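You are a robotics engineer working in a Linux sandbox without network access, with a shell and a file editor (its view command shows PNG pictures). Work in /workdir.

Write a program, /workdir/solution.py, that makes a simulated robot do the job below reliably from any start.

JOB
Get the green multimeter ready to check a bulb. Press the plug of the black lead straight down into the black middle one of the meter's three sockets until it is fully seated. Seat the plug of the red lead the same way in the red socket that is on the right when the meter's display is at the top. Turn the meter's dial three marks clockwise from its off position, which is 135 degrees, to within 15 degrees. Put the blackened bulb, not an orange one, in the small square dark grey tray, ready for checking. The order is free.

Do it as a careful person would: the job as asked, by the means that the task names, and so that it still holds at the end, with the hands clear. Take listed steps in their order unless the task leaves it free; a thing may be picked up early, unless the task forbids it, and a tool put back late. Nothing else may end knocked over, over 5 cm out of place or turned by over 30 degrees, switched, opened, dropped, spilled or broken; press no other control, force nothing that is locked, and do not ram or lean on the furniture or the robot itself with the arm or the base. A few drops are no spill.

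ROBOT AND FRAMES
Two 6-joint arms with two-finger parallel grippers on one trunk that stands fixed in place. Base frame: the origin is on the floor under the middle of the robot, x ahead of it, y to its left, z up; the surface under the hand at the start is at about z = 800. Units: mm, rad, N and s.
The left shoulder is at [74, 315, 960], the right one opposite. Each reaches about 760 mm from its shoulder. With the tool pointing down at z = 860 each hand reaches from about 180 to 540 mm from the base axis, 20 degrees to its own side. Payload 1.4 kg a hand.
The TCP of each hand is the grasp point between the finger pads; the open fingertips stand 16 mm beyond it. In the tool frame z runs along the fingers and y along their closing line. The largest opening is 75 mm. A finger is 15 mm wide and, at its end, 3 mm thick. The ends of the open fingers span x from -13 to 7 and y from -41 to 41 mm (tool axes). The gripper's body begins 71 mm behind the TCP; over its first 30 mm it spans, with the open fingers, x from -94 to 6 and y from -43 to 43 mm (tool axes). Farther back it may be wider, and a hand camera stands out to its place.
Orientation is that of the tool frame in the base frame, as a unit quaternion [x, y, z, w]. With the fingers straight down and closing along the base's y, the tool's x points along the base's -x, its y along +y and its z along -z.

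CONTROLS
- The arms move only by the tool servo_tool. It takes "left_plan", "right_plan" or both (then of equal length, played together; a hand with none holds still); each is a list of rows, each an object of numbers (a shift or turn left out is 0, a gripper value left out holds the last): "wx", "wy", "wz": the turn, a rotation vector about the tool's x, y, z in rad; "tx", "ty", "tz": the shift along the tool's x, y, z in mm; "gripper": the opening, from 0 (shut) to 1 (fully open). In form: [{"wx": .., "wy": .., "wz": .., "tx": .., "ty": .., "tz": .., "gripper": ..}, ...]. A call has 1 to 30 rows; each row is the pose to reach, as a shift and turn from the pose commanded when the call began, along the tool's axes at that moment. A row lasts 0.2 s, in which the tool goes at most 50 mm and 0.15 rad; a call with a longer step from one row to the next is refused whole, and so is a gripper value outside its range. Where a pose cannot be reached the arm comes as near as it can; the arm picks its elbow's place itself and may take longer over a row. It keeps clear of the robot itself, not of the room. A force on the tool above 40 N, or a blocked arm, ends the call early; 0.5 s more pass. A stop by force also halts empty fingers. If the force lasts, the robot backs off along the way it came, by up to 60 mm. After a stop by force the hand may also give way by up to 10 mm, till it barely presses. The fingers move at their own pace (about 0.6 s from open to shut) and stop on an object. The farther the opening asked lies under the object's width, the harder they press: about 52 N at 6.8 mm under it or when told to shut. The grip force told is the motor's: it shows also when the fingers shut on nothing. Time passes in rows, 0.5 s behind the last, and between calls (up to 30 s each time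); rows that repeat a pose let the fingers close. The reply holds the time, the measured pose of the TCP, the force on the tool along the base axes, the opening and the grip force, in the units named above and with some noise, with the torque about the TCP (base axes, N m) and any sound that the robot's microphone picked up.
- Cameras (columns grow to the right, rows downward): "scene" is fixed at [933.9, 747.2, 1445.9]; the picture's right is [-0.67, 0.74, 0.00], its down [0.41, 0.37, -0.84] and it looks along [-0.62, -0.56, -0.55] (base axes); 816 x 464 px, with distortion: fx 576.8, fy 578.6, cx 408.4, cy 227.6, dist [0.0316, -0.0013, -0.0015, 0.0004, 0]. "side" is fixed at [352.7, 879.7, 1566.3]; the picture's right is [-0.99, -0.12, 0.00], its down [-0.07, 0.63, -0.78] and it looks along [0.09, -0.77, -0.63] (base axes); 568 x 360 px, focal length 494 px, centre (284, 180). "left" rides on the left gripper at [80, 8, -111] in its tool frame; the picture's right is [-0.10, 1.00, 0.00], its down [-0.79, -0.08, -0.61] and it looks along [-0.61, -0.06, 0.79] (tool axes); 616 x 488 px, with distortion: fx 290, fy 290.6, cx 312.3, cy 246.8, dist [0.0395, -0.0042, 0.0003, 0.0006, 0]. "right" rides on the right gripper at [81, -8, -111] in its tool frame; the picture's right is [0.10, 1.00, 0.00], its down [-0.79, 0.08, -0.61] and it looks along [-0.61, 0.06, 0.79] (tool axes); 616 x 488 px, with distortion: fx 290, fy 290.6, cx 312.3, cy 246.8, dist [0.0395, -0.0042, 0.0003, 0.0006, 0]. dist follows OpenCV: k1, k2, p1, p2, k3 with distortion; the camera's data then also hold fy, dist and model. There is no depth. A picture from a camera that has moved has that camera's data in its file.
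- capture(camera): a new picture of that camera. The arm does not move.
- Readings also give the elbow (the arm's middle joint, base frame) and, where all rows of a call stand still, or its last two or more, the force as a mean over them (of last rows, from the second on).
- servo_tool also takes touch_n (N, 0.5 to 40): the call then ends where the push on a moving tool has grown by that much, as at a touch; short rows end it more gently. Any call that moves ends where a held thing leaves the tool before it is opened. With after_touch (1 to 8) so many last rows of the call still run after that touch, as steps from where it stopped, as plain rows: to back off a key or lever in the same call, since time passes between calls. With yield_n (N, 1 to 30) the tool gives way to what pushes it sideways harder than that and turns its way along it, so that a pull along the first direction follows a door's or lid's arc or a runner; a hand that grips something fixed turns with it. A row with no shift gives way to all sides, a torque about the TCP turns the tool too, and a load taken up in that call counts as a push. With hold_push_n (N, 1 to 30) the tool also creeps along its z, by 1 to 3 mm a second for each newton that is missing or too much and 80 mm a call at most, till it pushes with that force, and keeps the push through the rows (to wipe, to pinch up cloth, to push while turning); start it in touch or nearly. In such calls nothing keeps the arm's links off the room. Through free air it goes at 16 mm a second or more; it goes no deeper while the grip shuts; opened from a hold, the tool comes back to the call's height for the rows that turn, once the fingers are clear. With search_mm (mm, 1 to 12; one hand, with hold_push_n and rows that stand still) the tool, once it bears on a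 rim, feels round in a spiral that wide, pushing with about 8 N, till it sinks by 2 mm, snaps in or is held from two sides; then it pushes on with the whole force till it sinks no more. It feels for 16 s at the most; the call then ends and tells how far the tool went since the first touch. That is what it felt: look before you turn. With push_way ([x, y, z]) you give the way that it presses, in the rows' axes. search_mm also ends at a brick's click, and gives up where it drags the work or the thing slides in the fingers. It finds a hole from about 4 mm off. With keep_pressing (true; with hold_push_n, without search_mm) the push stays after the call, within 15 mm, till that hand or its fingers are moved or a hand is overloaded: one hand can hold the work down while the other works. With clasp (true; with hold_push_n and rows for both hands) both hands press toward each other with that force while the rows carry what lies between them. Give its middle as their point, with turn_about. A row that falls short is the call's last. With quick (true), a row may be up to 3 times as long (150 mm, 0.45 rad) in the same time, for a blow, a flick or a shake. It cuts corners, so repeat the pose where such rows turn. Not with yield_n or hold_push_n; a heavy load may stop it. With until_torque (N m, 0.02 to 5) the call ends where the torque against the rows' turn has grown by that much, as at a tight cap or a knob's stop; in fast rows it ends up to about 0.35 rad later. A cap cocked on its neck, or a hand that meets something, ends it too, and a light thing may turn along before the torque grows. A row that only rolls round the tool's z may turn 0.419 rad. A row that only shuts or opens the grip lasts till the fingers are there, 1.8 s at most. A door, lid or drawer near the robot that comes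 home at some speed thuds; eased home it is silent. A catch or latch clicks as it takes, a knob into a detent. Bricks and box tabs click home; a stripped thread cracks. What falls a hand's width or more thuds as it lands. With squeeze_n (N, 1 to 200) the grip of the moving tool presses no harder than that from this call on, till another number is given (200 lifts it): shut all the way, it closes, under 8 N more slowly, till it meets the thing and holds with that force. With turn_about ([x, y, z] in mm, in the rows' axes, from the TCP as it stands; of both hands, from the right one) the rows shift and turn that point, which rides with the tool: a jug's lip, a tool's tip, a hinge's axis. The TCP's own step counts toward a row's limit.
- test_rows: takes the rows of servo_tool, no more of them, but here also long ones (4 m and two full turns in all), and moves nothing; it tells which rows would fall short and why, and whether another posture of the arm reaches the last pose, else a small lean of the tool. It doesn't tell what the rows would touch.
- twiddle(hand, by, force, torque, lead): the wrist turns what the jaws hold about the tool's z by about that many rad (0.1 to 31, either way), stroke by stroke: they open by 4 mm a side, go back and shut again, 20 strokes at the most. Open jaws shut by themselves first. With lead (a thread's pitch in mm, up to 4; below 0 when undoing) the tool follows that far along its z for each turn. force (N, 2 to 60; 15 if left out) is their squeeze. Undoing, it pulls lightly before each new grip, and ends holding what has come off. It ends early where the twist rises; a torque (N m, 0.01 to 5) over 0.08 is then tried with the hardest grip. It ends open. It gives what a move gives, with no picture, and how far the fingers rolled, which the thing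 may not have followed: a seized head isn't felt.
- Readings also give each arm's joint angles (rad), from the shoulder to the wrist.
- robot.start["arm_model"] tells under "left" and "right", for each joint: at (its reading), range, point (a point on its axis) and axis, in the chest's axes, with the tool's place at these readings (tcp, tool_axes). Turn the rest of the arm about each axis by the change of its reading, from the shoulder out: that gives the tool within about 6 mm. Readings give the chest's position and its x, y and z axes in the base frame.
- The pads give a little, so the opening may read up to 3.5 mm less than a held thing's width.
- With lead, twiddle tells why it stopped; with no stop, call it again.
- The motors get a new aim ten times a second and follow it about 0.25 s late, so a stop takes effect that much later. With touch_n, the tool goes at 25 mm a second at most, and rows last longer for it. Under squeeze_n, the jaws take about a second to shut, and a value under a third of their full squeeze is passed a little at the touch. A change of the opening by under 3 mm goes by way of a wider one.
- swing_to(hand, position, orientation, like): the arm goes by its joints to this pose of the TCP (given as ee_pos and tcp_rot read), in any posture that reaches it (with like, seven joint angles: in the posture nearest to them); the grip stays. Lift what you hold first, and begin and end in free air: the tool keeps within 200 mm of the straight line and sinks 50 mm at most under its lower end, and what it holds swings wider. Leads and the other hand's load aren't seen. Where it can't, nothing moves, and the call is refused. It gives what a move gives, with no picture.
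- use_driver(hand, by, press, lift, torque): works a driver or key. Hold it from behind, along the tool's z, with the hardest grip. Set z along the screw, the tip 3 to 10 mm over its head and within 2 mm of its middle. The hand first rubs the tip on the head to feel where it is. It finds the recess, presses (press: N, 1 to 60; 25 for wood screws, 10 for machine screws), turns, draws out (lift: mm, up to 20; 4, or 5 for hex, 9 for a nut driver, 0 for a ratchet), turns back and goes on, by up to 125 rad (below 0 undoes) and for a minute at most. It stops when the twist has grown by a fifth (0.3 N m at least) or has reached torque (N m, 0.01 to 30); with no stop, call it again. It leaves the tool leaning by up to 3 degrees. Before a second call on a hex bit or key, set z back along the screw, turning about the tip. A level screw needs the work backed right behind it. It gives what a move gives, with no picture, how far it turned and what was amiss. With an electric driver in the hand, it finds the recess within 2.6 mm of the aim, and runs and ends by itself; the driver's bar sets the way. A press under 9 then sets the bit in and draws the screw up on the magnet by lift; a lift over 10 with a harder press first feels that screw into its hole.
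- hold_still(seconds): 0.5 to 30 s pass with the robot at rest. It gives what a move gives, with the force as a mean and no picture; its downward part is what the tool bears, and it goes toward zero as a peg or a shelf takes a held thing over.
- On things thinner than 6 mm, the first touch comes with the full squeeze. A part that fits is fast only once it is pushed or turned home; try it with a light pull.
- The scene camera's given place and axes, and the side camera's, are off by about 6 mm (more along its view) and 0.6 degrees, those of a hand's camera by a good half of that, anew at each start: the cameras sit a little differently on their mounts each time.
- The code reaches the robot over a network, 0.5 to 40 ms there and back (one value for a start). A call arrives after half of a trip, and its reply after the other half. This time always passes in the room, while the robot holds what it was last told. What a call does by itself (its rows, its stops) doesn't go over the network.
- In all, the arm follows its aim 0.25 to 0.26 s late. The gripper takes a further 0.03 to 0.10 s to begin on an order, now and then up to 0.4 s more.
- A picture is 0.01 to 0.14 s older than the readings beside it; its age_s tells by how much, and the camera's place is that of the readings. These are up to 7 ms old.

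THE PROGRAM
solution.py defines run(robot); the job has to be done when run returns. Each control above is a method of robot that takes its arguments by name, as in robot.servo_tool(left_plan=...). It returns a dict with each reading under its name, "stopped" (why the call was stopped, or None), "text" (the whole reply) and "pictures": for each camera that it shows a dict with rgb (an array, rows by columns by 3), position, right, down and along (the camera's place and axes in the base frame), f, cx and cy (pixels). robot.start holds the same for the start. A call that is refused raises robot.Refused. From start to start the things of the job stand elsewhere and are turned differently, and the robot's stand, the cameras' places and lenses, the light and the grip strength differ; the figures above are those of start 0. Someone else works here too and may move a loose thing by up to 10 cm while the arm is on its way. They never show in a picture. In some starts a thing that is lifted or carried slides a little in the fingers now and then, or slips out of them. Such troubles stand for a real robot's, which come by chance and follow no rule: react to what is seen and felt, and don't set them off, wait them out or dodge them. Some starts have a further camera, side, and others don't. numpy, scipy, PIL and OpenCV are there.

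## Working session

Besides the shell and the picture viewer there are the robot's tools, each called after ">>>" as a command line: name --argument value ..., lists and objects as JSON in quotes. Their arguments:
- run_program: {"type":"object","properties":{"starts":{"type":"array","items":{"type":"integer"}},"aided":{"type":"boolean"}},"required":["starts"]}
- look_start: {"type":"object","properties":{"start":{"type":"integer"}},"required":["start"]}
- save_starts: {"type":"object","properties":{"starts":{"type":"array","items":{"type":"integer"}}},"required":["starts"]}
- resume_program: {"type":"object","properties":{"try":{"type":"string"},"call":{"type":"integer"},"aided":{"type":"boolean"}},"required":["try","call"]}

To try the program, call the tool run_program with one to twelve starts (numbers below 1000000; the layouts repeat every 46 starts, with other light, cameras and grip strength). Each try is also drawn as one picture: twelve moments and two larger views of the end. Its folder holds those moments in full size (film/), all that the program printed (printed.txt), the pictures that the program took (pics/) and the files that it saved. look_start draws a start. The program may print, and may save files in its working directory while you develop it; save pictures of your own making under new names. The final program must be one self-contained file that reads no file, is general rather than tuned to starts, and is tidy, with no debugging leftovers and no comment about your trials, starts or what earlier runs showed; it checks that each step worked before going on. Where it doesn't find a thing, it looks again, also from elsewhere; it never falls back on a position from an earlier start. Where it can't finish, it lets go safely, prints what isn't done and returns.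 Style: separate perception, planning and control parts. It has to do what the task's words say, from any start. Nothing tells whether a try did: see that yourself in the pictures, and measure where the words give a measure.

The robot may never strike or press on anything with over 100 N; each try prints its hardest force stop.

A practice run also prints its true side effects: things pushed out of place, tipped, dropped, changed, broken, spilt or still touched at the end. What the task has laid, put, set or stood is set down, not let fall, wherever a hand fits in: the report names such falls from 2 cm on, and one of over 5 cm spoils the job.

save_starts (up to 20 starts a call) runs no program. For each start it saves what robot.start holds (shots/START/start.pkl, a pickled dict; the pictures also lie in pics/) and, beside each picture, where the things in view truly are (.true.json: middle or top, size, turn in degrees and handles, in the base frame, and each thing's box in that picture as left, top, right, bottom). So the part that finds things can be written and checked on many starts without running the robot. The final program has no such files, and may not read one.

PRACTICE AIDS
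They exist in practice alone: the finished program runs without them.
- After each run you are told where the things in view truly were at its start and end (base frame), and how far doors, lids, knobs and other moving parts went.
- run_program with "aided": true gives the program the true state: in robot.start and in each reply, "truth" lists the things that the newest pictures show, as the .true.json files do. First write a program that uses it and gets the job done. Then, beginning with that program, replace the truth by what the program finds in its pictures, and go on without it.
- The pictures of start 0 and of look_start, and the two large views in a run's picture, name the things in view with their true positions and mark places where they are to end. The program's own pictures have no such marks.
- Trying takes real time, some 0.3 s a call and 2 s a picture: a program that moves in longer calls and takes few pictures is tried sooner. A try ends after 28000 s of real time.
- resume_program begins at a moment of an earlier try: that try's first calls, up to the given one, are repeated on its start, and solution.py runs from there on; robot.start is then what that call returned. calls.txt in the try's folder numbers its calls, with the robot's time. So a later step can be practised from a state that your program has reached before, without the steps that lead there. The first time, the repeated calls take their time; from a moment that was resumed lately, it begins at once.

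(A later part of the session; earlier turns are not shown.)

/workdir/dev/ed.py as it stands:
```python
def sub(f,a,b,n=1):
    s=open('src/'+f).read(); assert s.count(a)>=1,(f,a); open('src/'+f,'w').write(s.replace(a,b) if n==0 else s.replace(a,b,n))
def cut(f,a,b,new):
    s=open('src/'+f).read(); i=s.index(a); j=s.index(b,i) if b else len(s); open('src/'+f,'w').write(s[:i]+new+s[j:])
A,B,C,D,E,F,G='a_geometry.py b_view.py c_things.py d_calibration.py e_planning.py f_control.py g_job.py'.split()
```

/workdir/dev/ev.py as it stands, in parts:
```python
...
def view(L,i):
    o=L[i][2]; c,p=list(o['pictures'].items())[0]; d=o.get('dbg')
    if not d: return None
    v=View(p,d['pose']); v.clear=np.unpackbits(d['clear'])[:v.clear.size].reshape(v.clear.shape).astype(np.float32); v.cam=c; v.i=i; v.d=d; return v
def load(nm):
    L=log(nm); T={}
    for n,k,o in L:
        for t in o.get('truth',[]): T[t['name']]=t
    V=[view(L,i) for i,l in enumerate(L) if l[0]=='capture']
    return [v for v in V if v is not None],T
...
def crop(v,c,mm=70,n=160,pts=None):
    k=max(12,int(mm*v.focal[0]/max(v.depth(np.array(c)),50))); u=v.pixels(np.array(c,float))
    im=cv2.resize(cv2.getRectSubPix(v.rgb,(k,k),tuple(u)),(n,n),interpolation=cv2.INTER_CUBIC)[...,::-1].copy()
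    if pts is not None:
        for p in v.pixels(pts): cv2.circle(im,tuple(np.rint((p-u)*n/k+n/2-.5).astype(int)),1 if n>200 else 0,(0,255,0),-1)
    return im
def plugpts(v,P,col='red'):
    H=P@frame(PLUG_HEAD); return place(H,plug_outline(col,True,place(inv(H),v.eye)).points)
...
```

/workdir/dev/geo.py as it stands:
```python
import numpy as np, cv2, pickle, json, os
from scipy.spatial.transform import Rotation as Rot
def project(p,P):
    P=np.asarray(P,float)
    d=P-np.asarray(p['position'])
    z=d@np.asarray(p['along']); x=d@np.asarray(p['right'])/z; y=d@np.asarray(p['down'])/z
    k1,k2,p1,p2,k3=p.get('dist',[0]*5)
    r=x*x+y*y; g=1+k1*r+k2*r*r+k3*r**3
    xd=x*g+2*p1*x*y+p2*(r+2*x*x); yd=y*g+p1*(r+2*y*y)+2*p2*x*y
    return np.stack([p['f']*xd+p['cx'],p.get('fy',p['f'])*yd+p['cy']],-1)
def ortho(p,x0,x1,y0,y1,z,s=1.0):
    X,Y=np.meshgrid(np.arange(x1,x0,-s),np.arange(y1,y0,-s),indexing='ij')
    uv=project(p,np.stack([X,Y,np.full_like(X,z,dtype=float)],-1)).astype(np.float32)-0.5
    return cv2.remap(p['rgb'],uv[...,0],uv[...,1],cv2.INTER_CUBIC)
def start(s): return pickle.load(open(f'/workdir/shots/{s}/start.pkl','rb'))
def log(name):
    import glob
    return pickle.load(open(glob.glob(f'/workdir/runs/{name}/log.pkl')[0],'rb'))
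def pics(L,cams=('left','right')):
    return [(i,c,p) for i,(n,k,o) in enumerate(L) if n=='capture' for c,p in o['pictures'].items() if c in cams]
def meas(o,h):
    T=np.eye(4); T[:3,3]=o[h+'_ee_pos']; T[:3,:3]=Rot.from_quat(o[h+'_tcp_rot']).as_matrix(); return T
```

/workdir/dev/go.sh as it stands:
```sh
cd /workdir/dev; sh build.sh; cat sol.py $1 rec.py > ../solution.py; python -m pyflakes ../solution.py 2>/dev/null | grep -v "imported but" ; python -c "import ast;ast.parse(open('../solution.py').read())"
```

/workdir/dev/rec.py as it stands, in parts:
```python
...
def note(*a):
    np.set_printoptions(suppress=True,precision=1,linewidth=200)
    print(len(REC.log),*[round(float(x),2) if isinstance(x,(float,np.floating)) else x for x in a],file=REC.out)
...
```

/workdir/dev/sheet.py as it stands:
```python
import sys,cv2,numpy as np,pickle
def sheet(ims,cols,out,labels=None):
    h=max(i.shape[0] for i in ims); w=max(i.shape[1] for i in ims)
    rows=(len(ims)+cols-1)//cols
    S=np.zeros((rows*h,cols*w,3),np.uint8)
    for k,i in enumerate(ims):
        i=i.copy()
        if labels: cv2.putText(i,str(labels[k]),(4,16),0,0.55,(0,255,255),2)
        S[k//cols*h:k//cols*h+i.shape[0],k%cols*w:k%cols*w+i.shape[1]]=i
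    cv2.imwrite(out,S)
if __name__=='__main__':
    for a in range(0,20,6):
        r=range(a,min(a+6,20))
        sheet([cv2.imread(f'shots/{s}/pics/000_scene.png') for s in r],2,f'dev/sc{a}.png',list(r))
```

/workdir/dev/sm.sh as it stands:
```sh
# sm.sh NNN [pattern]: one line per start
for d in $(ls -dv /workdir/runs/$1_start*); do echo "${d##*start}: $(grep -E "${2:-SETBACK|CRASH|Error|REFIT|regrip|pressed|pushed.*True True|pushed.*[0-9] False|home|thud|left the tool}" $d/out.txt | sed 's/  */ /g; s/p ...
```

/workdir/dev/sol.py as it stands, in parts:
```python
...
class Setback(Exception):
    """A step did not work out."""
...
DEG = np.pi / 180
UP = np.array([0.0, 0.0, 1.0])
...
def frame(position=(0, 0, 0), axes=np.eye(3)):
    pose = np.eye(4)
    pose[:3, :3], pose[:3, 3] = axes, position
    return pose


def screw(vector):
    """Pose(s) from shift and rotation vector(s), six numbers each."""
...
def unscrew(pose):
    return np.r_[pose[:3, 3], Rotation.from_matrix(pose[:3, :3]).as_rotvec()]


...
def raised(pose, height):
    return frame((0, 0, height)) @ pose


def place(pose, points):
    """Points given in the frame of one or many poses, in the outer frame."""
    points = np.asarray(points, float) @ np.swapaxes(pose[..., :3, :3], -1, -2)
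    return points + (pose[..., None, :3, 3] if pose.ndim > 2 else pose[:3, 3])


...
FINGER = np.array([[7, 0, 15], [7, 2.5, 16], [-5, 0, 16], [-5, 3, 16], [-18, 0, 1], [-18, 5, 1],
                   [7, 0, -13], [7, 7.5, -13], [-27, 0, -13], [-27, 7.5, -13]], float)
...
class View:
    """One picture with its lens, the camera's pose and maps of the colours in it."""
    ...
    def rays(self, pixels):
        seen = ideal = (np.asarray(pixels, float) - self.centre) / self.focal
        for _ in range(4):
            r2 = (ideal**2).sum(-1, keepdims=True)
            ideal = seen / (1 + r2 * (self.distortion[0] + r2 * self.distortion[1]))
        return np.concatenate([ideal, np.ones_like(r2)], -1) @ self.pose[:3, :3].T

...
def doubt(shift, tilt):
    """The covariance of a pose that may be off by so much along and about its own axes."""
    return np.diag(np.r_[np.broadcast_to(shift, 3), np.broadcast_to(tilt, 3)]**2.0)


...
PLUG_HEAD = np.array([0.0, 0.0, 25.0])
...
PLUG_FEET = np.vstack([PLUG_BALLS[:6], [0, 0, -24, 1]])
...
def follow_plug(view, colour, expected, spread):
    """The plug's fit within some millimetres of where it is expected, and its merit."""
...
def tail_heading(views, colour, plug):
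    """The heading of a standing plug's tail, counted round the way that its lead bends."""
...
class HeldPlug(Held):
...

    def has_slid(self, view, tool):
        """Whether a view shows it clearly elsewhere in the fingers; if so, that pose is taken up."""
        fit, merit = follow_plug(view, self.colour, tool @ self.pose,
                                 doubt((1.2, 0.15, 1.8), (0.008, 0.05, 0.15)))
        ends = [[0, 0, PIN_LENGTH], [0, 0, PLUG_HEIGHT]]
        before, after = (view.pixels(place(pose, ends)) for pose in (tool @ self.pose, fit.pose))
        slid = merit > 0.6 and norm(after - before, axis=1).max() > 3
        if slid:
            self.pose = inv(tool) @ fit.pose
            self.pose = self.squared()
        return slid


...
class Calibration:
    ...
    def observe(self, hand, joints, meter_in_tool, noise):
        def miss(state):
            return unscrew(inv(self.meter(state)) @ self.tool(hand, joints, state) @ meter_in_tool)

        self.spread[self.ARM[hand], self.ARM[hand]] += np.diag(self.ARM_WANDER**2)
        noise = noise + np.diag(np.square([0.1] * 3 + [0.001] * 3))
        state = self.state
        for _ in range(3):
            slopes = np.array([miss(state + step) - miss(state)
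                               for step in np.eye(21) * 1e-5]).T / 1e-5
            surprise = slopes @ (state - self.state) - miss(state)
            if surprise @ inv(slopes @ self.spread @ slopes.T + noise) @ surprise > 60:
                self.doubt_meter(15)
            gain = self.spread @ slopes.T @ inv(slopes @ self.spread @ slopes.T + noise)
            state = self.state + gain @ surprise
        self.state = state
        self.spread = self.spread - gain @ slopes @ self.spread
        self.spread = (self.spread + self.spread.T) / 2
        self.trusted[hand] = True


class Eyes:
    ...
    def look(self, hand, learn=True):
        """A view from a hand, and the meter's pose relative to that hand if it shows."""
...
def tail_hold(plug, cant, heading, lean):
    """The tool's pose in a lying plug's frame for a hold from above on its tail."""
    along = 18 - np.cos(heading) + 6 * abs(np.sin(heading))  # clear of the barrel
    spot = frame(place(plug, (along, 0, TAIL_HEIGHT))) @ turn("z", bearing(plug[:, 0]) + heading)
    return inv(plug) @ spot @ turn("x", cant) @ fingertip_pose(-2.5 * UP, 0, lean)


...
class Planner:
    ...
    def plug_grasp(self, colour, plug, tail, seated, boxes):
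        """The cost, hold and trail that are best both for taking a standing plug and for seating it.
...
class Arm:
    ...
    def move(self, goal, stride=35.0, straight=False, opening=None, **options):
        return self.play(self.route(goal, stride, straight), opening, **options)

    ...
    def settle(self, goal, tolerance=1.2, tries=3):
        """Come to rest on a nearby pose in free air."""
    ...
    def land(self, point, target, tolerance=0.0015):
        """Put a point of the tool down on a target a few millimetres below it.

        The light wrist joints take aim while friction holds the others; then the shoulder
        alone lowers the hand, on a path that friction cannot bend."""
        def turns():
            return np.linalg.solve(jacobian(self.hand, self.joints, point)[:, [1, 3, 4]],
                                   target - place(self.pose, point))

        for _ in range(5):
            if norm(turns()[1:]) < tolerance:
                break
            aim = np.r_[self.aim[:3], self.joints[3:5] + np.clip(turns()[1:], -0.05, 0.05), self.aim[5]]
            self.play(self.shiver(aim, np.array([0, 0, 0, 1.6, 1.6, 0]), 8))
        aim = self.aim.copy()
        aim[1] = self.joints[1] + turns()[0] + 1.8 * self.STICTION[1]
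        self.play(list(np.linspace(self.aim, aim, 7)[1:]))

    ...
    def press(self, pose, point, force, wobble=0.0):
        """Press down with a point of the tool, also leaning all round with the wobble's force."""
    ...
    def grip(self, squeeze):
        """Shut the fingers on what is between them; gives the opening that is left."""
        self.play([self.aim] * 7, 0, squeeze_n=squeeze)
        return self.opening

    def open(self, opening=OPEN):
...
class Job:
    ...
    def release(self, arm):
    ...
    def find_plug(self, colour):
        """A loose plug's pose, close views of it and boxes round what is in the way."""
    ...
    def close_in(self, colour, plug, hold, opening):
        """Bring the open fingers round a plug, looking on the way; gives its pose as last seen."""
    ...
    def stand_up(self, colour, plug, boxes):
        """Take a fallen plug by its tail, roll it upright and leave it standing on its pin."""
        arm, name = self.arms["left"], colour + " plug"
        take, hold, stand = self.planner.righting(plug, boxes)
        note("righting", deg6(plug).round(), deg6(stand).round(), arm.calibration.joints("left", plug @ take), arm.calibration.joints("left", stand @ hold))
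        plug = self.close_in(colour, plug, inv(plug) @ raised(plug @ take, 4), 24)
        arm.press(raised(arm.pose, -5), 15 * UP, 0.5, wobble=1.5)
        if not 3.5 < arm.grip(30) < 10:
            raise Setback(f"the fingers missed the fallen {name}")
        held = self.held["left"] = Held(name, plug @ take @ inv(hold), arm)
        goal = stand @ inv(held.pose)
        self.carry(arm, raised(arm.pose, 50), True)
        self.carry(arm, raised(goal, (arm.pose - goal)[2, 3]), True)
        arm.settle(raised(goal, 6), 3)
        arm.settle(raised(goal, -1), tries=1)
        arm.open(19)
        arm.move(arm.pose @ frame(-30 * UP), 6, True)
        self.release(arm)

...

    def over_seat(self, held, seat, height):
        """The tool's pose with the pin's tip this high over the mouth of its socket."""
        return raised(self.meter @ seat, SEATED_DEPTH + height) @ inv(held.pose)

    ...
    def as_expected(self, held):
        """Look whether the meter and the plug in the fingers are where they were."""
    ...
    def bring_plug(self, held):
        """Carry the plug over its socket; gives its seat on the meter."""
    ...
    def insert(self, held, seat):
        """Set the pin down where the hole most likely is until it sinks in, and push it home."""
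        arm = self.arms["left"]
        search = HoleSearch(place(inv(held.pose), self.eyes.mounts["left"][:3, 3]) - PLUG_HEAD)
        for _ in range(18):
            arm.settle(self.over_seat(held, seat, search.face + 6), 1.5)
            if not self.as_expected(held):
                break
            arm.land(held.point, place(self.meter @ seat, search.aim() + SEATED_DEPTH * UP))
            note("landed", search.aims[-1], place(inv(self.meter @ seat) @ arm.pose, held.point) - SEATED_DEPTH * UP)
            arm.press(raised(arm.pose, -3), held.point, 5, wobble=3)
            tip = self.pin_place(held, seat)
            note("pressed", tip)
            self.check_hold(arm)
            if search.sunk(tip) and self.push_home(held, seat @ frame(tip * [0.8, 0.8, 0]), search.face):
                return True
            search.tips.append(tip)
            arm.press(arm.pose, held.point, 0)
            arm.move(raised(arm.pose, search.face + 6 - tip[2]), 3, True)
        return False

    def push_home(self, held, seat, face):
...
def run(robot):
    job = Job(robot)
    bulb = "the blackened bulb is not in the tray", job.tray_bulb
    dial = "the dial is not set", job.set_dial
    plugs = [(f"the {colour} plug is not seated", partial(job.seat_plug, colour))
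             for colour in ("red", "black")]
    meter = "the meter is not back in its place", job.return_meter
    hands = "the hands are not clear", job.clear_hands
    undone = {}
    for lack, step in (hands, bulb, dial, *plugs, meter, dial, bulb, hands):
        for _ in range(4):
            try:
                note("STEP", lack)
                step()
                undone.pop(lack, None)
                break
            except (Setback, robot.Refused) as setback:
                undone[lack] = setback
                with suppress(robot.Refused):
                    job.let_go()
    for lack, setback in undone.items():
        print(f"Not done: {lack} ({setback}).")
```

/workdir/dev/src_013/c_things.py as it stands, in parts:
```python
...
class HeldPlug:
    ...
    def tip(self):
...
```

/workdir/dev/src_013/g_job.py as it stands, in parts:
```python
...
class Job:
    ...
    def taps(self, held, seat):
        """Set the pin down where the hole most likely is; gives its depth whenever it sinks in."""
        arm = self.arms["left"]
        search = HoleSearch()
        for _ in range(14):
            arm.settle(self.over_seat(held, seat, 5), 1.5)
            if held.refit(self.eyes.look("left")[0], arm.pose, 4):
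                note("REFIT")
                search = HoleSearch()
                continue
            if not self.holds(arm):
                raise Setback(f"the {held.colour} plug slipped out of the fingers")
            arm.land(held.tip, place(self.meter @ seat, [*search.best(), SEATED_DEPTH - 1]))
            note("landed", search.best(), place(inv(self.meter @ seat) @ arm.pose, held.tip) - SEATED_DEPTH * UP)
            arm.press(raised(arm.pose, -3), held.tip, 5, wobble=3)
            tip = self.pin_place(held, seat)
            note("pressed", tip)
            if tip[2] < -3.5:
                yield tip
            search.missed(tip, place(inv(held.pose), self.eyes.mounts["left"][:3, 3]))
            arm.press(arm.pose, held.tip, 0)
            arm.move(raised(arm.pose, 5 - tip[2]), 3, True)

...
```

```bash
cd /workdir/dev; sh sm.sh 017 "STEP|SETBACK|CRASH|Error|righting|no direct|pressed|pushed|expected" | sed 's/ is not seated//g; s/the blackened bulb is not in the tray/bulb/g' | cut -c1-5000; cat ../runs/017_*/printed.txt
```

```text
22: 0 STEP the hands are not clear;4 STEP bulb;35 STEP the dial is not set;74 STEP the red plug;102 p[1.5 -1. 0.4];112 p[-1.4 0.3 0.7];125 p[-3.3 -0. 0.9];137 p[-2.1 -0.8 0.8];149 p[0.8 0.2 0.3];161 p[-1.4 2.1 0.6];170 p[0. -1.7 0.4];184 p[-1.2 0.8 0.6];198 p[-1.1 1. 0.6];212 p[-2.8 -1.9 0.7];222 p[-3.5 1.4 0.7];235 p[-0.2 -1.7 0.3];249 p[-3.1 -2.5 0.8];260 p[-3.5 3.6 0.9];272 p[-2.6 -0.7 0.6];282 p[-3.2 -1. 0.7];295 p[2.3 -0.2 0.3];309 p[1. -4.8 0.4];322 p[0.8 -0.3 0.5];333 p[-0.2 -0.4 0.4];346 p[-0. -1. 0.4];359 p[-2.7 1.6 0.8];373 p[-2.1 2.4 0.6];387 p[0.3 -0.8 0.3];401 p[1.1 -3.4 0.5];415 p[-4.9 1.2 0.9];427 p[-1.5 0.9 0.6];439 p[-5.8 1.2 1.];451 p[-4.3 1.2 0.9];463 p[-0. -2.1 0.5];475 p[-1.9 -1.9 0.6];489 p[1.5 -1.5 0.4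];502 p[-4.3 0.6 0.9];514 p[0.5 -0.1 0.6];528 p[-4.3 -0.5 0.8];541 p[-4.3 -0.8 0.7];561 p[0.7 0.4 0.2];575 p[-0.8 -1.6 0.2];587 p[0.4 -0.4 0.3];601 p[-1.6 0.7 0.3];614 p[-1. -1.3 0.4];627 p[-5.8 2.4 0.8];641 p[-3.4 -0.4 0.7];655 p[1.2 -1.6 0.1];669 p[1.2 -0.6 0.1];683 p[-4.1 4.2 0.6];697 p[1.3 1.4 0.2];709 p[-0.6 0.2 0.3];723 p[-3.5 1.9 0.6];735 p[-1.2 2.1 0.2];749 p[-3.5 -0.3 0.5];759 p[-2.3 -2.5 0.8];772 p[1.5 -0.1 0.1];786 p[0.2 -3. 0.1];788 SETBACK the red plug did not go into its socket;799 STEP the red plug;830 p[2.6 -1.8 -0.2];844 p[-3. 0.5 -6.4];846 P12 True 12.91 63.37;848 P15 True 12.87 78.35;852 STEP the black plug;859 no direct hold;859 righting [729. 238. 801. 8. 29. -135.] [611. 241. 800. -0. -0. -13;911 p[-1.1 0.2 0.5];925 p[0.3 -0.5 0.6];937 p[1.2 -0.6 0.6];950 p[1.3 -0.7 0.8];963 p[3.2 2.4 0.6];975 p[1.1 -0.2 0.6];988 p[3.9 -0.4 -5.2];990 P12 True 12.99 77.64;992 P15 True 13.0 95.18;996 STEP the meter is not back in its place;996 STEP the dial is not set;998 STEP bulb;1002 STEP the hands are not clear;
98: 0 STEP the hands are not clear;4 STEP bulb;45 STEP the dial is not set;81 STEP the red plug;105 expected True False;123 p[0.3 1.4 -1.];136 p[-2. 0.1 -6.7];138 P12 True 12.3 81.73;140 P15 True 12.34 100.01;144 STEP the black plug;177 p[-0.7 0.6 -5.9];179 P12 True 12.95 81.55;181 P15 True 13.0 100.47;185 STEP the meter is not back in its place;185 STEP the dial is not set;187 STEP bulb;191 STEP the hands are not clear;
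102: 0 STEP the hands are not clear;4 STEP bulb;52 STEP the dial is not set;120 STEP the red plug;163 p[-0.9 0.4 -7.3];165 P12 True 12.53 91.2;167 P15 True 13.09 112.56;171 STEP the black plug;187 no direct hold;187 righting [532. 258. 803. -76. 10. -9.] [537. 280. 800. -5. 0. -11.;200 SETBACK the fingers missed the fallen black plug;204 STEP the black plug;223 no direct hold;223 righting [531. 256. 803. -76. 10. -7.] [535. 278. 800. -5. 0. -10.;231 SETBACK the fingers missed the fallen black plug;235 STEP the black plug;255 no direct hold;255 righting [530. 254. 803. -73. 9. -4.] [534. 277. 800. -1. 0. -6.] ;301 p[-1. 0.2 -7.1];303 P12 True 12.33 89.96;305 P15 True 12.96 111.66;309 STEP the meter is not back in its place;328 STEP the dial is not set;330 STEP bulb;350 STEP the hands are not clear;
```

```bash
cd /workdir/dev; cat show.py lg.sh; sh lg.sh 017_start22 74 126 "meter fit" 170; python - <<'E'
from geo import *
L=log('017_start22'); print([i for i,c,p in pics(L) if 74<i<130],[i for i,c,p in pics(L) if 780<i<860])
E
```

```text
import sys
from geo import *
from sheet import sheet
def show(name,idx,out='a.png',cols=3,crop=None,z=1):
    L=log(name); ims=[];lab=[]
    for i in idx:
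        for c,p in L[i][2]['pictures'].items():
            im=np.asarray(p['rgb'])[...,::-1]
            if crop: im=im[crop[1]:crop[3],crop[0]:crop[2]]
            if z!=1: im=cv2.resize(im,None,fx=z,fy=z,interpolation=cv2.INTER_CUBIC)
            ims.append(im); lab.append(f'{i} {c}')
    sheet(ims,cols,out,lab)
if __name__=='__main__':
    show(sys.argv[1],[int(a) for a in sys.argv[2].split(',')],cols=int(sys.argv[3]) if len(sys.argv)>3 else 3,crop=eval(sys.argv[4]) if len(sys.argv)>4 else None,z=float(sys.argv[5]) if len(sys.argv)>5 else 1)
# lg.sh RUN lo hi [exclude]
awk -v a=$2 -v b=$3 '$1>=a && $1<=b' /workdir/runs/$1/out.txt | grep -vE "${4:-XXXX}" | sed 's/  */ /g; s/\[ /[/g; s/ \]/]/g; s/\. / /g; s/\.\]/]/g' | cut -c1-${5:-130}
74 dial 135
74 STEP the red plug is not seated
77 spot_plug red 1 0.95 [564 163 801 10 -7 -166] 0.94 [564 163 801 9 -7 -166]
81 spot_plug red 2 0.95 [564 151 801 9 -9 -167] 0.95 [564 151 801 9 -9 -167]
81 spot_plug black 2 0.94 [736 219 802 0 6 -130] 0.94 [738 218 800 0 6 -130]
81 plug grasp lean 25 skew 50 trail 0 tail -167 cost 8.6
83 follow red 0.86 63 0.9 [-1.1 -3.5 3.2 0.5 -0.1 0.6]
84 settled [-0.2 -0.4 1.9]
85 follow red 0.83 57 0.81 [-0.6 -0.3 -0.2 0.9 -0.7 -1.2]
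86 settled [-0.5 -1 0.6]
87 follow red 0.77 57 0.89 [0.5 -1.4 -0.1 0.2 -0.8 -0.1]
88 TRUE red lead plug [543.0, 144.0, 818.0] -55.0 6
88 grip left 9.2 53.7
89 TRUE red lead plug [523.0, 148.0, 877.0] -55.0 6
89 TRUE red bench probe [669.0, 154.0, 807.0] -173.0 14
90 TRUE red lead plug [573.0, 83.0, 887.0] 70.0 3
90 TRUE red bench probe [677.0, 167.0, 805.0] 177.0 5
91 follow red 0.25 3 0.1 [-0.7 0 -1.1 0 0.9 -0.4]
92 TRUE red lead plug [573.0, 84.0, 867.0] 70.0 2
92 settled [0.4 1 1.1]
93 follow red 0.23 1 0.03 [-0.6 0 -1.1 0 0.9 -3]
94 TRUE red lead plug [573.0, 85.0, 859.0] 70.0 2
95 settled [-0.1 -0 0.6]
96 follow red 0.33 7 0.24 [-0.9 -0.1 -0.8 -0.1 1.3 -0.2]
100 landed [0 0] [0.8 -0.1 0]
102 pressed [1.5 -1 0.4]
106 settled [-0.6 0.2 -1.3]
107 follow red 0.31 6 0.22 [-1.3 0.1 -0.1 0 4.8 -1.4]
110 landed [-2.2 0.6] [-2.6 0.1 0.2]
111 TRUE red lead plug [572.0, 84.0, 853.0] 71.0 1
112 pressed [-1.4 0.3 0.7]
114 TRUE red lead plug [571.0, 85.0, 859.0] 71.0 1
116 settled [-0.5 -0.1 1.2]
117 follow red 0.35 8 0.28 [-0.6 0 -1.1 0 1.3 -1.1]
123 TRUE red lead plug [570.0, 84.0, 853.0] 71.0 1
123 landed [-3.1 -0.3] [-4.2 -0.7 0.7]
125 pressed [-3.3 -0 0.9]
[76, 79, 81, 83, 85, 87, 91, 93, 96, 102, 107, 112, 117, 125, 129] [786, 801, 803, 805, 807, 809, 812, 816, 819, 822, 830, 836, 844, 846, 848, 854, 857, 859]
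```

```bash
cd /workdir/dev; cat > v1.py <<'E'
from ev import *
import sys
L=log(sys.argv[1]); ims=[];lab=[]
for i in map(int,sys.argv[2].split(',')):
    v=view(L,i); d=v.d
    P=d.get('expected',d.get('plug'))
    c=place(P,PLUG_HEAD) if P is not None else d['tool'][:3,3]
    ims.append(crop(v,c,float(sys.argv[3]) if len(sys.argv)>3 else 70,330,None if P is None else plugpts(v,P))); lab.append(str(i))
sheet(ims,4,'a.png',lab)
E
python v1.py 017_start22 85,87,91,96,102,812,816,830
```

```text
(no output)
```

View /workdir/dev/a.png

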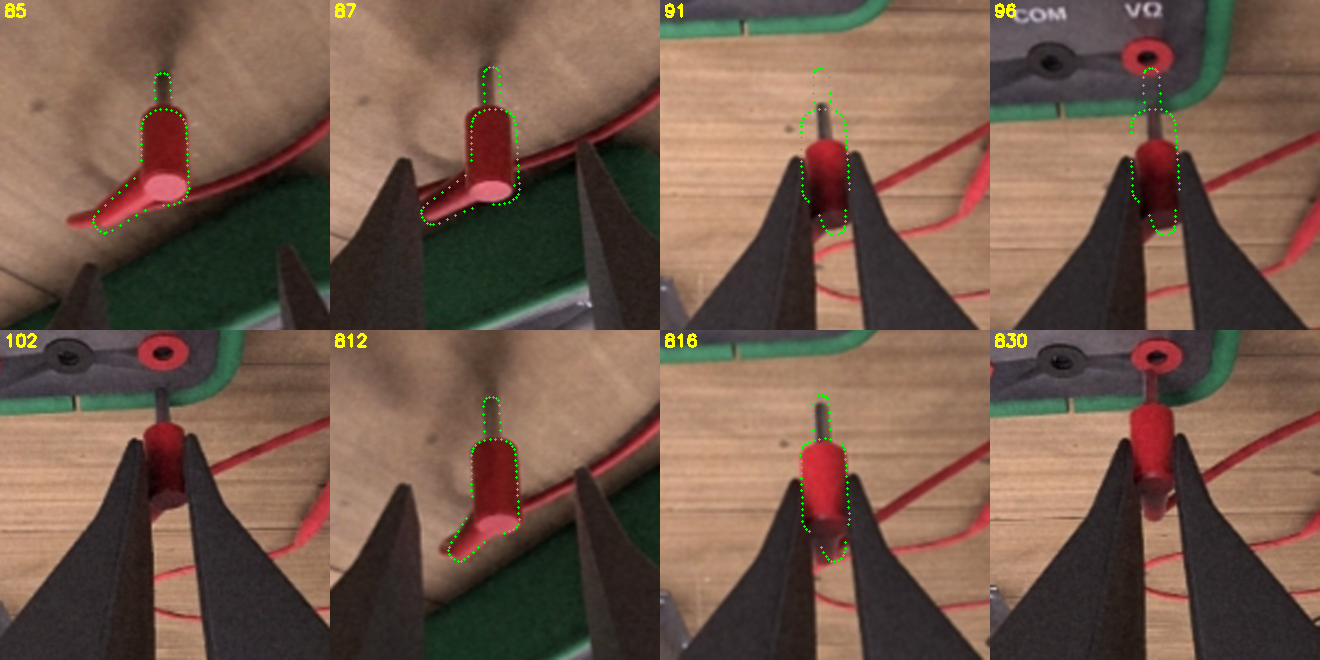

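```bash
cd /workdir/dev; cat > ih3.py <<'E'
from ev import *
import sys,os
def inhand(nm,most=4):
    L=log(nm); out=[]; n=0; last=-9
    for i,l in enumerate(L):
        if l[0]=='servo_tool' and 'squeeze_n' in l[1]: n=0
        d=l[2].get('dbg',{}) if l[0]=='capture' else {}
        if 'spread' in d and abs(d['spread'][1,1]-.15**2)<1e-6:
            n+=1
            if n<=most: out.append(view(L,i))
    return out
if __name__=='__main__':
  D=[]
  for d in sorted(glob.glob('/workdir/runs/01[4-7]_*')):
    nm=os.path.basename(d)
    if not os.path.exists(d+'/log.pkl'): continue
    s=''
    for v in inhand(nm):
        f,m=follow_plug(v,v.d['colour'],v.d['expected'],v.d['spread']); s+=f" {v.d['colour'][0]}{v.i}:{m:.2f}"
        o=log(nm)[v.i][2] if 0 else None
        D.append((nm,v.i,v.rgb,v.focal,v.centre,v.distortion,v.pose,np.packbits(v.clear>0),v.d['colour'],v.d['expected'],v.d['tool']))
    print(nm,s)
  pickle.dump(D,open('inhand.pkl','wb'))
E
python ih3.py
```

```text
014_start100  r68:0.64 r70:0.61 r73:0.59
014_start102  r157:0.83 r159:0.79 r162:0.78
014_start104  r97:0.71 r99:0.65 r101:0.63
014_start105  r91:0.63 r93:0.65 r95:0.60
014_start106  r117:0.57 r120:0.56 r122:0.59 r126:0.56
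014_start15  r101:0.60 r103:0.59 r105:0.54
014_start17  r96:0.78 r98:0.79 r102:0.74
014_start18  r77:0.69 r79:0.64 r81:0.66
014_start19  r76:0.76 r78:0.76 r81:0.73
014_start22  r91:0.28 r93:0.30 r97:0.31
014_start98  r94:0.81 r96:0.80 r100:0.80
014_start99  r86:0.79 r88:0.79 r90:0.79
015_start15  r45:0.64 r47:0.69 r49:0.69
015_start19  r46:0.77 r48:0.72 r51:0.75
016_start104  r66:0.64 r68:0.61 r72:0.63 b124:0.84 b126:0.82 b129:0.82 b143:0.79
016_start15  r49:0.58 r51:0.59 r53:0.53 r65:0.59 b147:0.59 b149:0.68 b152:0.43 b163:0.46
016_start19  r45:0.77 r47:0.75 r49:0.71 b101:0.78 b103:0.76 b107:0.77 b121:0.77
016_start98  r50:0.75 r52:0.65 r54:0.69 r68:0.69
017_start102  r149:0.81 r151:0.80 r155:0.72 b289:0.80 b291:0.81 b293:0.81
017_start22  r91:0.25 r93:0.23 r96:0.33 r107:0.31 r816:0.68 r819:0.73 r822:0.71 r836:0.74 b896:0.73 b899:0.72 b903:0.72 b917:0.72
017_start98  r105:0.78 r108:0.75 r111:0.79 r115:0.79 b163:0.75 b165:0.78 b169:0.78
```

```bash
cd /workdir/dev; cat > ih4.py <<'E'
from ev import *
D=pickle.load(open('inhand.pkl','rb'))
def mk(r):
    nm,i,rgb,f,c,dist,pose,clear,col,exp,tool=r
    v=View(dict(rgb=rgb,f=f[0],fy=f[1],cx=c[0]+.5,cy=c[1]+.5,dist=dist),pose); v.clear=np.unpackbits(clear)[:v.clear.size].reshape(v.clear.shape).astype(np.float32); return v
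if __name__=='__main__':
  rng=np.random.default_rng(1)
  for r in D:
    nm,i,col,exp=r[0],r[1],r[8],r[9]; v=mk(r)
    f0,m0=follow_plug(v,col,exp,doubt((1.2,.15,1.8),(.008,.05,.15)))
    if m0<.55 or col=='black' and i%2:
        f,m=follow_plug(v,col,exp,doubt((6,.15,4),(.008,.1,.3)))
        off=screw([rng.uniform(-10,10),0,rng.uniform(-6,6),0,rng.uniform(-.2,.2),0])
        g,m2=follow_plug(v,col,exp@frame(PLUG_HEAD)@off@frame(-PLUG_HEAD),doubt((6,.15,4),(.008,.1,.3)))
        print(nm,i,col,round(m0,2),round(m,2),unscrew(inv(exp)@f.pose)[[0,2,4,5]],'| off',round(m2,2),unscrew(inv(exp)@g.pose)[[0,2,4,5]])
E
python ih4.py
```

```text
014_start15 105 red 0.54 0.61 [-2.54  4.17 -0.05  0.03] | off 0.52 [ -8.48 -11.88   0.05  -0.03]
014_start22 91 red 0.28 0.64 [ 4.96  1.72 -0.02 -0.12] | off 0.6 [11.27 -1.97 -0.1  -0.11]
014_start22 93 red 0.3 0.6 [ 5.99  0.42 -0.03 -0.29] | off 0.67 [ 7.19  0.79 -0.07 -0.11]
014_start22 97 red 0.31 0.57 [ 4.62  2.23 -0.04 -0.1 ] | off 0.27 [-9.36  3.43  0.01 -0.09]
016_start104 129 black 0.82 0.82 [-0.58  0.51  0.01 -0.01] | off 0.77 [-0.29  3.17 -0.21 -0.05]
016_start104 143 black 0.79 0.8 [-0.48  0.47  0.02 -0.01] | off 0.69 [ 2.73 -1.95 -0.12 -0.01]
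016_start15 53 red 0.53 0.44 [-9.6  -8.23  0.02 -0.05] | off 0.49 [-12.07  -8.26   0.18  -0.05]
016_start15 147 black 0.59 0.61 [ 1.67 -2.39  0.01  0.03] | off 0.6 [ 0.17 -1.48  0.04  0.03]
016_start15 149 black 0.68 0.62 [ 0.14  1.22 -0.12 -0.05] | off 0.44 [ 8.31  1.05  0.03 -0.05]
016_start15 152 black 0.43 0.49 [ 3.9  -1.37 -0.15 -0.05] | off 0.31 [-4.24 -6.28  0.18  0.25]
016_start15 163 black 0.46 0.58 [ 3.18 -2.85 -0.03 -0.05] | off 0.58 [ 0.49 -3.4   0.14 -0.  ]
016_start19 101 black 0.78 0.78 [-0.59  0.52  0.04  0.13] | off 0.67 [-2.4   1.08  0.16  0.29]
016_start19 103 black 0.76 0.77 [-0.66  0.66  0.05  0.14] | off 0.48 [ 1.35 -6.61 -0.08  0.14]
016_start19 107 black 0.77 0.77 [-1.32  0.32  0.05  0.01] | off 0.77 [-3.02  0.37  0.12 -0.02]
016_start19 121 black 0.77 0.78 [-1.7   0.06  0.04  0.09] | off 0.84 [-3.06  0.42  0.13 -0.01]
017_start102 289 black 0.8 0.8 [ 0.06  0.43 -0.04 -0.02] | off 0.81 [-1.13  0.44  0.01  0.05]
017_start102 291 black 0.81 0.79 [-0.52  0.05  0.02  0.1 ] | off 0.8 [-1.28  0.41  0.02  0.08]
017_start102 293 black 0.81 0.81 [ 0.23  0.25 -0.03 -0.01] | off 0.81 [ 0.29 -0.49  0.04 -0.02]
017_start22 91 red 0.25 0.28 [-1.3  -0.84  0.01  0.  ] | off 0.23 [-9.71 -4.77  0.14 -0.  ]
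017_start22 93 red 0.23 0.28 [ 1.13  0.42 -0.   -0.23] | off 0.46 [ 7.96  2.89 -0.05 -0.05]
017_start22 96 red 0.33 0.36 [ 0.89 -1.57  0.06 -0.02] | off 0.28 [-7.17 -7.16  0.06 -0.  ]
017_start22 107 red 0.31 0.34 [-1.42  0.29  0.13 -0.02] | off 0.47 [ 9.07  3.07 -0.11 -0.01]
017_start22 899 black 0.72 0.75 [1.27 0.92 0.02 0.01] | off 0.75 [-0.05  0.83  0.07 -0.1 ]
017_start22 903 black 0.72 0.73 [ 0.75  0.73  0.03 -0.04] | off 0.57 [ 0.42 -2.66 -0.07 -0.16]
017_start22 917 black 0.72 0.73 [ 1.07  0.93  0.03 -0.05] | off 0.54 [ 1.93 -1.46  0.05  0.16]
017_start98 163 black 0.75 0.61 [ 0.63 -1.68 -0.13  0.  ] | off 0.74 [-5.71  2.23  0.05 -0.22]
017_start98 165 black 0.78 0.78 [-1.15  0.47  0.01  0.02] | off 0.54 [-2.38  2.22  0.1   0.  ]
017_start98 169 black 0.78 0.79 [-0.31  0.21 -0.    0.  ] | off 0.67 [-0.7   0.91 -0.05 -0.03]
```

```bash
cd /workdir/dev; sh lg.sh 017_start98 96 112 "meter fit|settled" 120; echo; sh lg.sh 017_start102 140 275 "meter fit|settled|spot_plug|follow red" 150
```

```text
98 follow red 0.86 61 0.88 [0.8 1.9 -1.4 -0 0.7 -0.7]
102 TRUE red lead plug [470.0, 177.0, 818.0] -28.0 6
102 grip left 8.8 55.2
103 TRUE red lead plug [468.0, 177.0, 878.0] -28.0 5
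105 follow red 0.81 20 1.0 [1.5 -0.2 1.6 -0.2 -2.3 -6]
105 expected True False
108 follow red 0.75 17 0.89 [0.2 -0.1 -0.1 -0.1 1.1 -6.8]
111 follow red 0.79 20 1.0 [0.9 -0.1 -0.3 -0.1 -0.2 -6.7]

146 grip left 8.9 51.1
147 TRUE red lead plug [508.0, 221.0, 877.0] 49.0 8
148 TRUE black lead plug [531.0, 279.0, 808.0] 86.0 65
148 TRUE red lead plug [639.0, 130.0, 890.0] 92.0 3
150 TRUE black lead plug [531.0, 280.0, 805.0] 88.0 75
150 TRUE red lead plug [642.0, 128.0, 867.0] 93.0 2
152 TRUE red lead plug [641.0, 128.0, 858.0] 93.0 2
161 TRUE red lead plug [641.0, 130.0, 851.0] 93.0 3
161 landed [0 0] [-0.9 -1 -3.7]
163 pressed [-0.9 0.4 -7.3]
164 TRUE red lead plug [641.0, 128.0, 840.0] 93.0 2
164 reply heard: snap
165 pushed 12 True 12.53 91.2
167 pushed 15 True 13.09 112.56
171 STEP the black plug is not seated
187 no direct hold
187 righting [532 258 803 -76 10 -9] [537 280 800 -5 0 -11] [0.1 0.6 1.9 -0 0.3 -0] [-0.3 0.7 2.1 -0.7 -0.8 0.7]
189 follow black 0.8 46 0.82 [1 2.1 -0.9 2.6 -0.5 1]
191 follow black 0.78 43 0.83 [1.1 0.8 -1 0.1 0.2 0.3]
195 follow black 0.8 39 0.89 [2.7 1 -0.7 -0.6 -0.8 -1.4]
200 grip left 0.0 7.2
200 SETBACK the fingers missed the fallen black plug
204 STEP the black plug is not seated
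223 no direct hold
223 righting [531 256 803 -76 10 -7] [535 278 800 -5 0 -10] [0.1 0.6 1.9 -0.1 0.3 -0] [-0.4 0.7 2.1 -0.7 -0.8 0.7]
225 follow black 0.79 45 0.8 [1.1 1.5 -0.2 2.9 -0.4 -0.6]
227 follow black 0.8 43 0.86 [4.1 1.7 -0.8 0.4 -1.3 0.2]
229 follow black 0.84 40 0.98 [1.2 -0.1 -0.5 -0.5 0.2 -1.5]
231 TRUE black lead plug [530.0, 277.0, 805.0] 112.0 84
231 grip left 0.0 9.7
231 SETBACK the fingers missed the fallen black plug
233 TRUE black lead plug [530.0, 276.0, 805.0] 91.0 75
235 STEP the black plug is not seated
255 no direct hold
255 righting [530 254 803 -73 9 -4] [534 277 800 -1 0 -6] [0.1 0.6 2 -0.1 0.2 -0.1] [-0.4 0.7 2.1 -0.7 -0.9 0.7]
257 follow black 0.81 47 0.84 [3.4 2.2 -1.8 -0.2 -0.8 -2.1]
260 follow black 0.79 43 0.86 [4.7 0.4 2.7 -0.3 -1 0]
264 follow black 0.85 38 1.0 [1.2 -1.7 0.8 -0.9 -0 -0.1]
266 grip left 4.1 31.4
267 TRUE black lead plug [527.0, 275.0, 849.0] 94.0 75
268 TRUE black lead plug [526.0, 286.0, 854.0] 85.0 3
269 TRUE black lead plug [522.0, 288.0, 822.0] 85.0 3
270 TRUE black lead plug [524.0, 287.0, 816.0] 85.0 3
```

```bash
cd /workdir/dev; python v1.py 017_start102 189,191,195,229,257,260,264,289 90
```

```text
(no output)
```

View /workdir/dev/a.png

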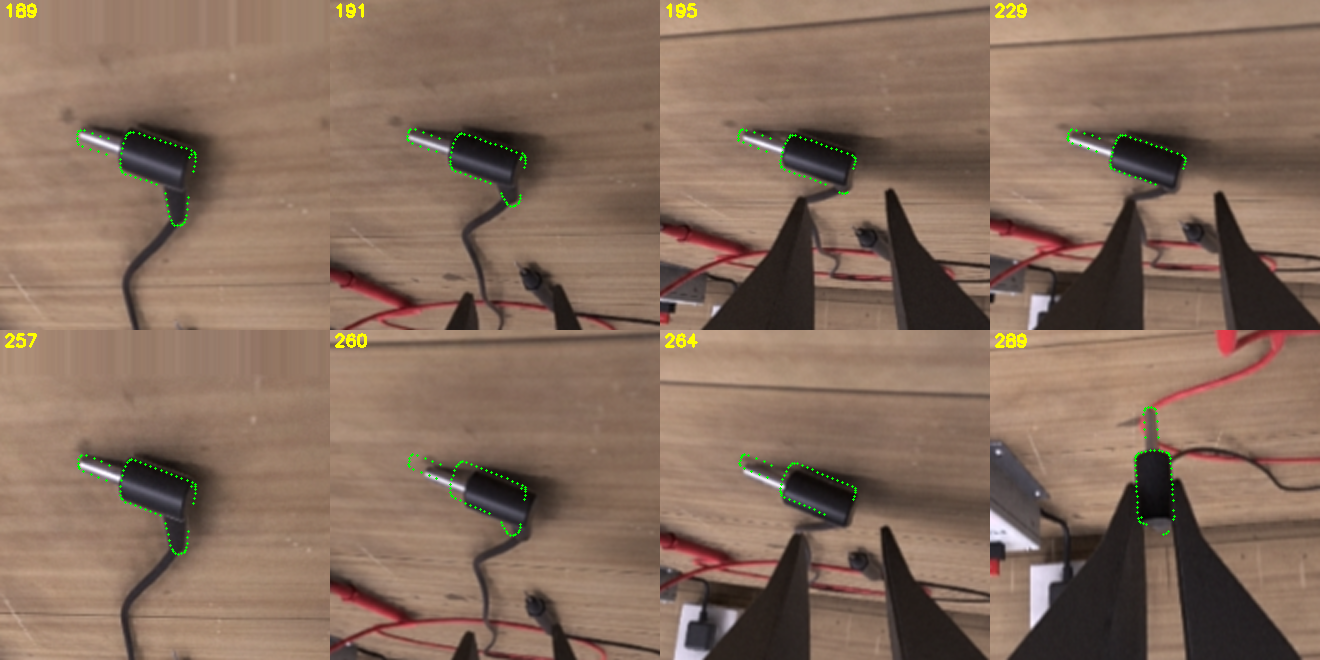

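```bash
cd /workdir/dev; cat > t1.py <<'E'
from ev import *
def low(P):
    h=P@frame(PLUG_HEAD); return (place(h,PLUG_FEET[:,:3])[:,2]-PLUG_FEET[:,3]).min()-800
for nm in ('017_start102','016_start15','017_start22','017_start98'):
  L=log(nm); print(nm)
  for i,l in enumerate(L):
    d=l[2].get('dbg',{}) if l[0]=='capture' else {}
    if 'spread' in d and abs(d['spread'][1,1]-.15**2)>1e-6:
        print(' ',i,d['colour'],'tilt',round(np.arccos(d['plug'][2,2])/DEG),'low',round(low(d['expected']),1),round(low(d['plug']),1),'head',place(d['plug'],PLUG_HEAD).round(1),'tips',(place(d['tool'],FINGER)[:,2].min()-800).round(1))
E
python t1.py
```

```text
017_start102
  139 red tilt 8 low -0.3 -0.3 head [514.9 216.7 824.5] tips 75.7
  142 red tilt 8 low -0.3 -0.8 head [515.5 216.3 824. ] tips 43.3
  145 red tilt 7 low -0.8 -1.3 head [514.8 216.  823.5] tips 15.8
  189 black tilt 74 low 2.2 0.2 head [538.4 281.  807.8] tips 73.8
  191 black tilt 74 low 0.2 -0.9 head [539.4 280.  806.7] tips 34.3
  195 black tilt 74 low -0.9 -2.2 head [541.5 279.2 805.2] tips 7.2
  225 black tilt 74 low 1.7 0.6 head [536.7 279.9 808.1] tips 75.5
  227 black tilt 74 low 0.6 -1.4 head [540.1 278.8 806.3] tips 33.1
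  229 black tilt 74 low -1.4 -1.6 head [541.3 278.2 805.9] tips 8.2
  257 black tilt 74 low 1.8 -1.1 head [536.5 276.2 806.7] tips 75.1
  260 black tilt 74 low -1.1 -0.8 head [541.1 278.3 806.8] tips 35.8
  264 black tilt 75 low -0.8 1.0 head [542.4 278.5 808.3] tips 10.2
  281 black tilt 1 low 1.5 -1.5 head [528.2 278.6 823.5] tips 75.2
  283 black tilt 1 low -1.5 -1.9 head [529.4 278.6 823.1] tips 42.6
  285 black tilt 3 low -1.9 -1.6 head [531.6 281.3 823.4] tips 17.5
016_start15
  15 red tilt 4 low 0.6 0.3 head [394.1  92.4 825.2] tips 72.2
  17 red tilt 4 low 0.3 -0.8 head [394.1  92.7 824.2] tips 43.5
  21 red tilt 4 low -0.8 -0.5 head [394.   92.7 824.5] tips 16.4
  38 red tilt 7 low 0.4 1.0 head [383.7  95.5 825.9] tips 74.3
  40 red tilt 7 low 1.0 0.4 head [383.6  95.5 825.3] tips 43.5
  44 red tilt 7 low 0.4 0.4 head [383.7  95.6 825.2] tips 16.6
  88 black tilt 2 low 3.2 0.9 head [384.8 161.8 825.9] tips 77.0
  90 black tilt 2 low 0.9 0.2 head [385.2 162.3 825.2] tips 45.4
  92 black tilt 3 low 0.2 0.9 head [383.8 162.9 825.9] tips 19.9
  118 black tilt 73 low 1.6 1.4 head [382.8 188.6 809.6] tips 78.3
  120 black tilt 73 low 1.4 -0.7 head [383.1 188.3 807.2] tips 34.5
  122 black tilt 74 low -0.7 -0.1 head [381.9 187.1 807.7] tips 10.1
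  139 black tilt 6 low 0.2 1.3 head [385.6 189.1 826.2] tips 77.6
  141 black tilt 6 low 1.3 0.9 head [386.4 189.4 825.8] tips 46.2
  143 black tilt 5 low 0.9 1.3 head [385.9 189.7 826.2] tips 19.6
017_start22
  83 red tilt 9 low 0.5 3.4 head [561.5 157.8 828.1] tips 79.2
  85 red tilt 9 low 3.4 3.2 head [562.3 158.6 827.9] tips 49.1
  87 red tilt 9 low 3.2 2.9 head [561.8 159.9 827.6] tips 21.8
  807 red tilt 15 low 2.1 3.5 head [546.8 167.5 827.6] tips 74.7
  809 red tilt 15 low 3.5 1.4 head [546.2 166.7 825.5] tips 47.3
  812 red tilt 15 low 1.4 1.5 head [546.7 166.7 825.7] tips 19.4
  861 black tilt 24 low 0.6 2.0 head [727.7 230.4 824.9] tips 79.0
  863 black tilt 24 low 2.0 1.1 head [727.4 229.3 824. ] tips 48.8
  867 black tilt 22 low 1.1 0.7 head [725.2 231.3 823.9] tips 18.9
  886 black tilt 6 low 1.9 2.3 head [615.1 234.5 827.2] tips 83.8
  888 black tilt 6 low 2.3 -1.0 head [614.9 234.7 823.9] tips 47.1
  891 black tilt 5 low -1.0 1.9 head [615.6 235.4 826.8] tips 17.6
017_start98
  92 red tilt 4 low -0.6 1.3 head [477.7 186.  826.3] tips 74.1
  94 red tilt 4 low 1.3 0.4 head [477.7 185.6 825.3] tips 44.1
  98 red tilt 4 low 0.4 -0.9 head [477.8 183.3 824. ] tips 17.0
  153 black tilt 17 low -0.6 0.9 head [587.7 319.3 824.9] tips 76.5
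  155 black tilt 17 low 0.9 0.3 head [587.6 318.2 824.2] tips 42.4
  159 black tilt 17 low 0.3 0.2 head [587.5 318.9 824.1] tips 17.3
```

```bash
cd /workdir/dev; cat > e1.py <<'E'
from ed import *
sub(E,"along = 18 - np.cos(heading) + 6","along = 17 - 2.5 * np.cos(heading) + 6")
sub(G,'''        arm.press(raised(arm.pose, -5), 15 * UP, 0.5, wobble=1.5)
        if not 3.5 < arm.grip(30) < 10:
            raise Setback(f"the fingers missed the fallen {name}")
''','''        for _ in range(3):
            arm.press(raised(arm.pose, -5), 15 * UP, 0.5, wobble=1.5)
            if 3.5 < arm.grip(30) < 10:
                break
            plug = plug @ frame((4 if arm.opening > 7 else -4, 0, 0))  # caught barrel or lead
            arm.open(24)
            arm.settle(raised(plug @ take, 4), 2)
        else:
            raise Setback(f"the fingers missed the fallen {name}")
''')
cut(G,"        for _ in range(4):\n            plug, views, boxes = self.find_plug","    def over_seat",'''        for least in (0.45, 0.42, 0.38, 0.3):
            plug, views, boxes = self.find_plug(colour)
            cost, hold, trail = self.planner.plug_grasp(
                colour, plug, tail_heading(views, colour, plug), self.seated, boxes)
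            if cost == np.inf:
                self.stand_up(colour, plug, boxes)
                continue
            plug = self.close_in(colour, plug, hold, 36)
            if 7.8 < arm.grip(200) < 10:
                held = self.held["left"] = HeldPlug(colour, plug, arm, trail)
                if held.sighting(self.eyes.look("left", learn=False)[0], arm.pose)[1] > least:
                    return held
            note("REGRASP")
            self.release(arm)
        raise Setback(f"the fingers got no good hold on the {colour} plug")

''')
sub(G,'''        for _ in range(18):
            arm.settle(self.over_seat(held, seat, search.face + 6), 1.5)
            if not self.as_expected(held):
                break
''','''        for _ in range(14):
            arm.settle(self.over_seat(held, seat, search.face + 6), 1.5)
            if not self.as_expected(held):
                return False
''')
sub(G,'''            arm.move(raised(arm.pose, search.face + 6 - tip[2]), 3, True)
        return False
''','''            arm.move(raised(arm.pose, search.face + 6 - tip[2]), 3, True)
        raise Setback(f"the {held.name} did not find its socket")
''')
sub(G,'''        """Set the pin down where the hole most likely is until it sinks in, and push it home."""''',
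'''        """Set the pin down where the hole most likely is until it sinks in, and push it home.

        Gives False if the plug or the meter has shifted meanwhile."""''')
sub(G,'''        for _ in range(3):
            seat = self.bring_plug(held)''','''        for _ in range(5):
            seat = self.bring_plug(held)''')
sub(C,'''    def has_slid(self, view, tool):
        """Whether a view shows it clearly elsewhere in the fingers; if so, that pose is taken up."""
        fit, merit = follow_plug(view, self.colour, tool @ self.pose,
                                 doubt((1.2, 0.15, 1.8), (0.008, 0.05, 0.15)))
''','''    def sighting(self, view, tool):
        return follow_plug(view, self.colour, tool @ self.pose,
                           doubt((1.2, 0.15, 1.8), (0.008, 0.05, 0.15)))

    def has_slid(self, view, tool):
        """Whether a view shows it clearly elsewhere in the fingers; that pose is then taken up."""
        fit, merit = self.sighting(view, tool)
''')
E
python e1.py; sh go.sh none.py
```

```text
(no output)
```

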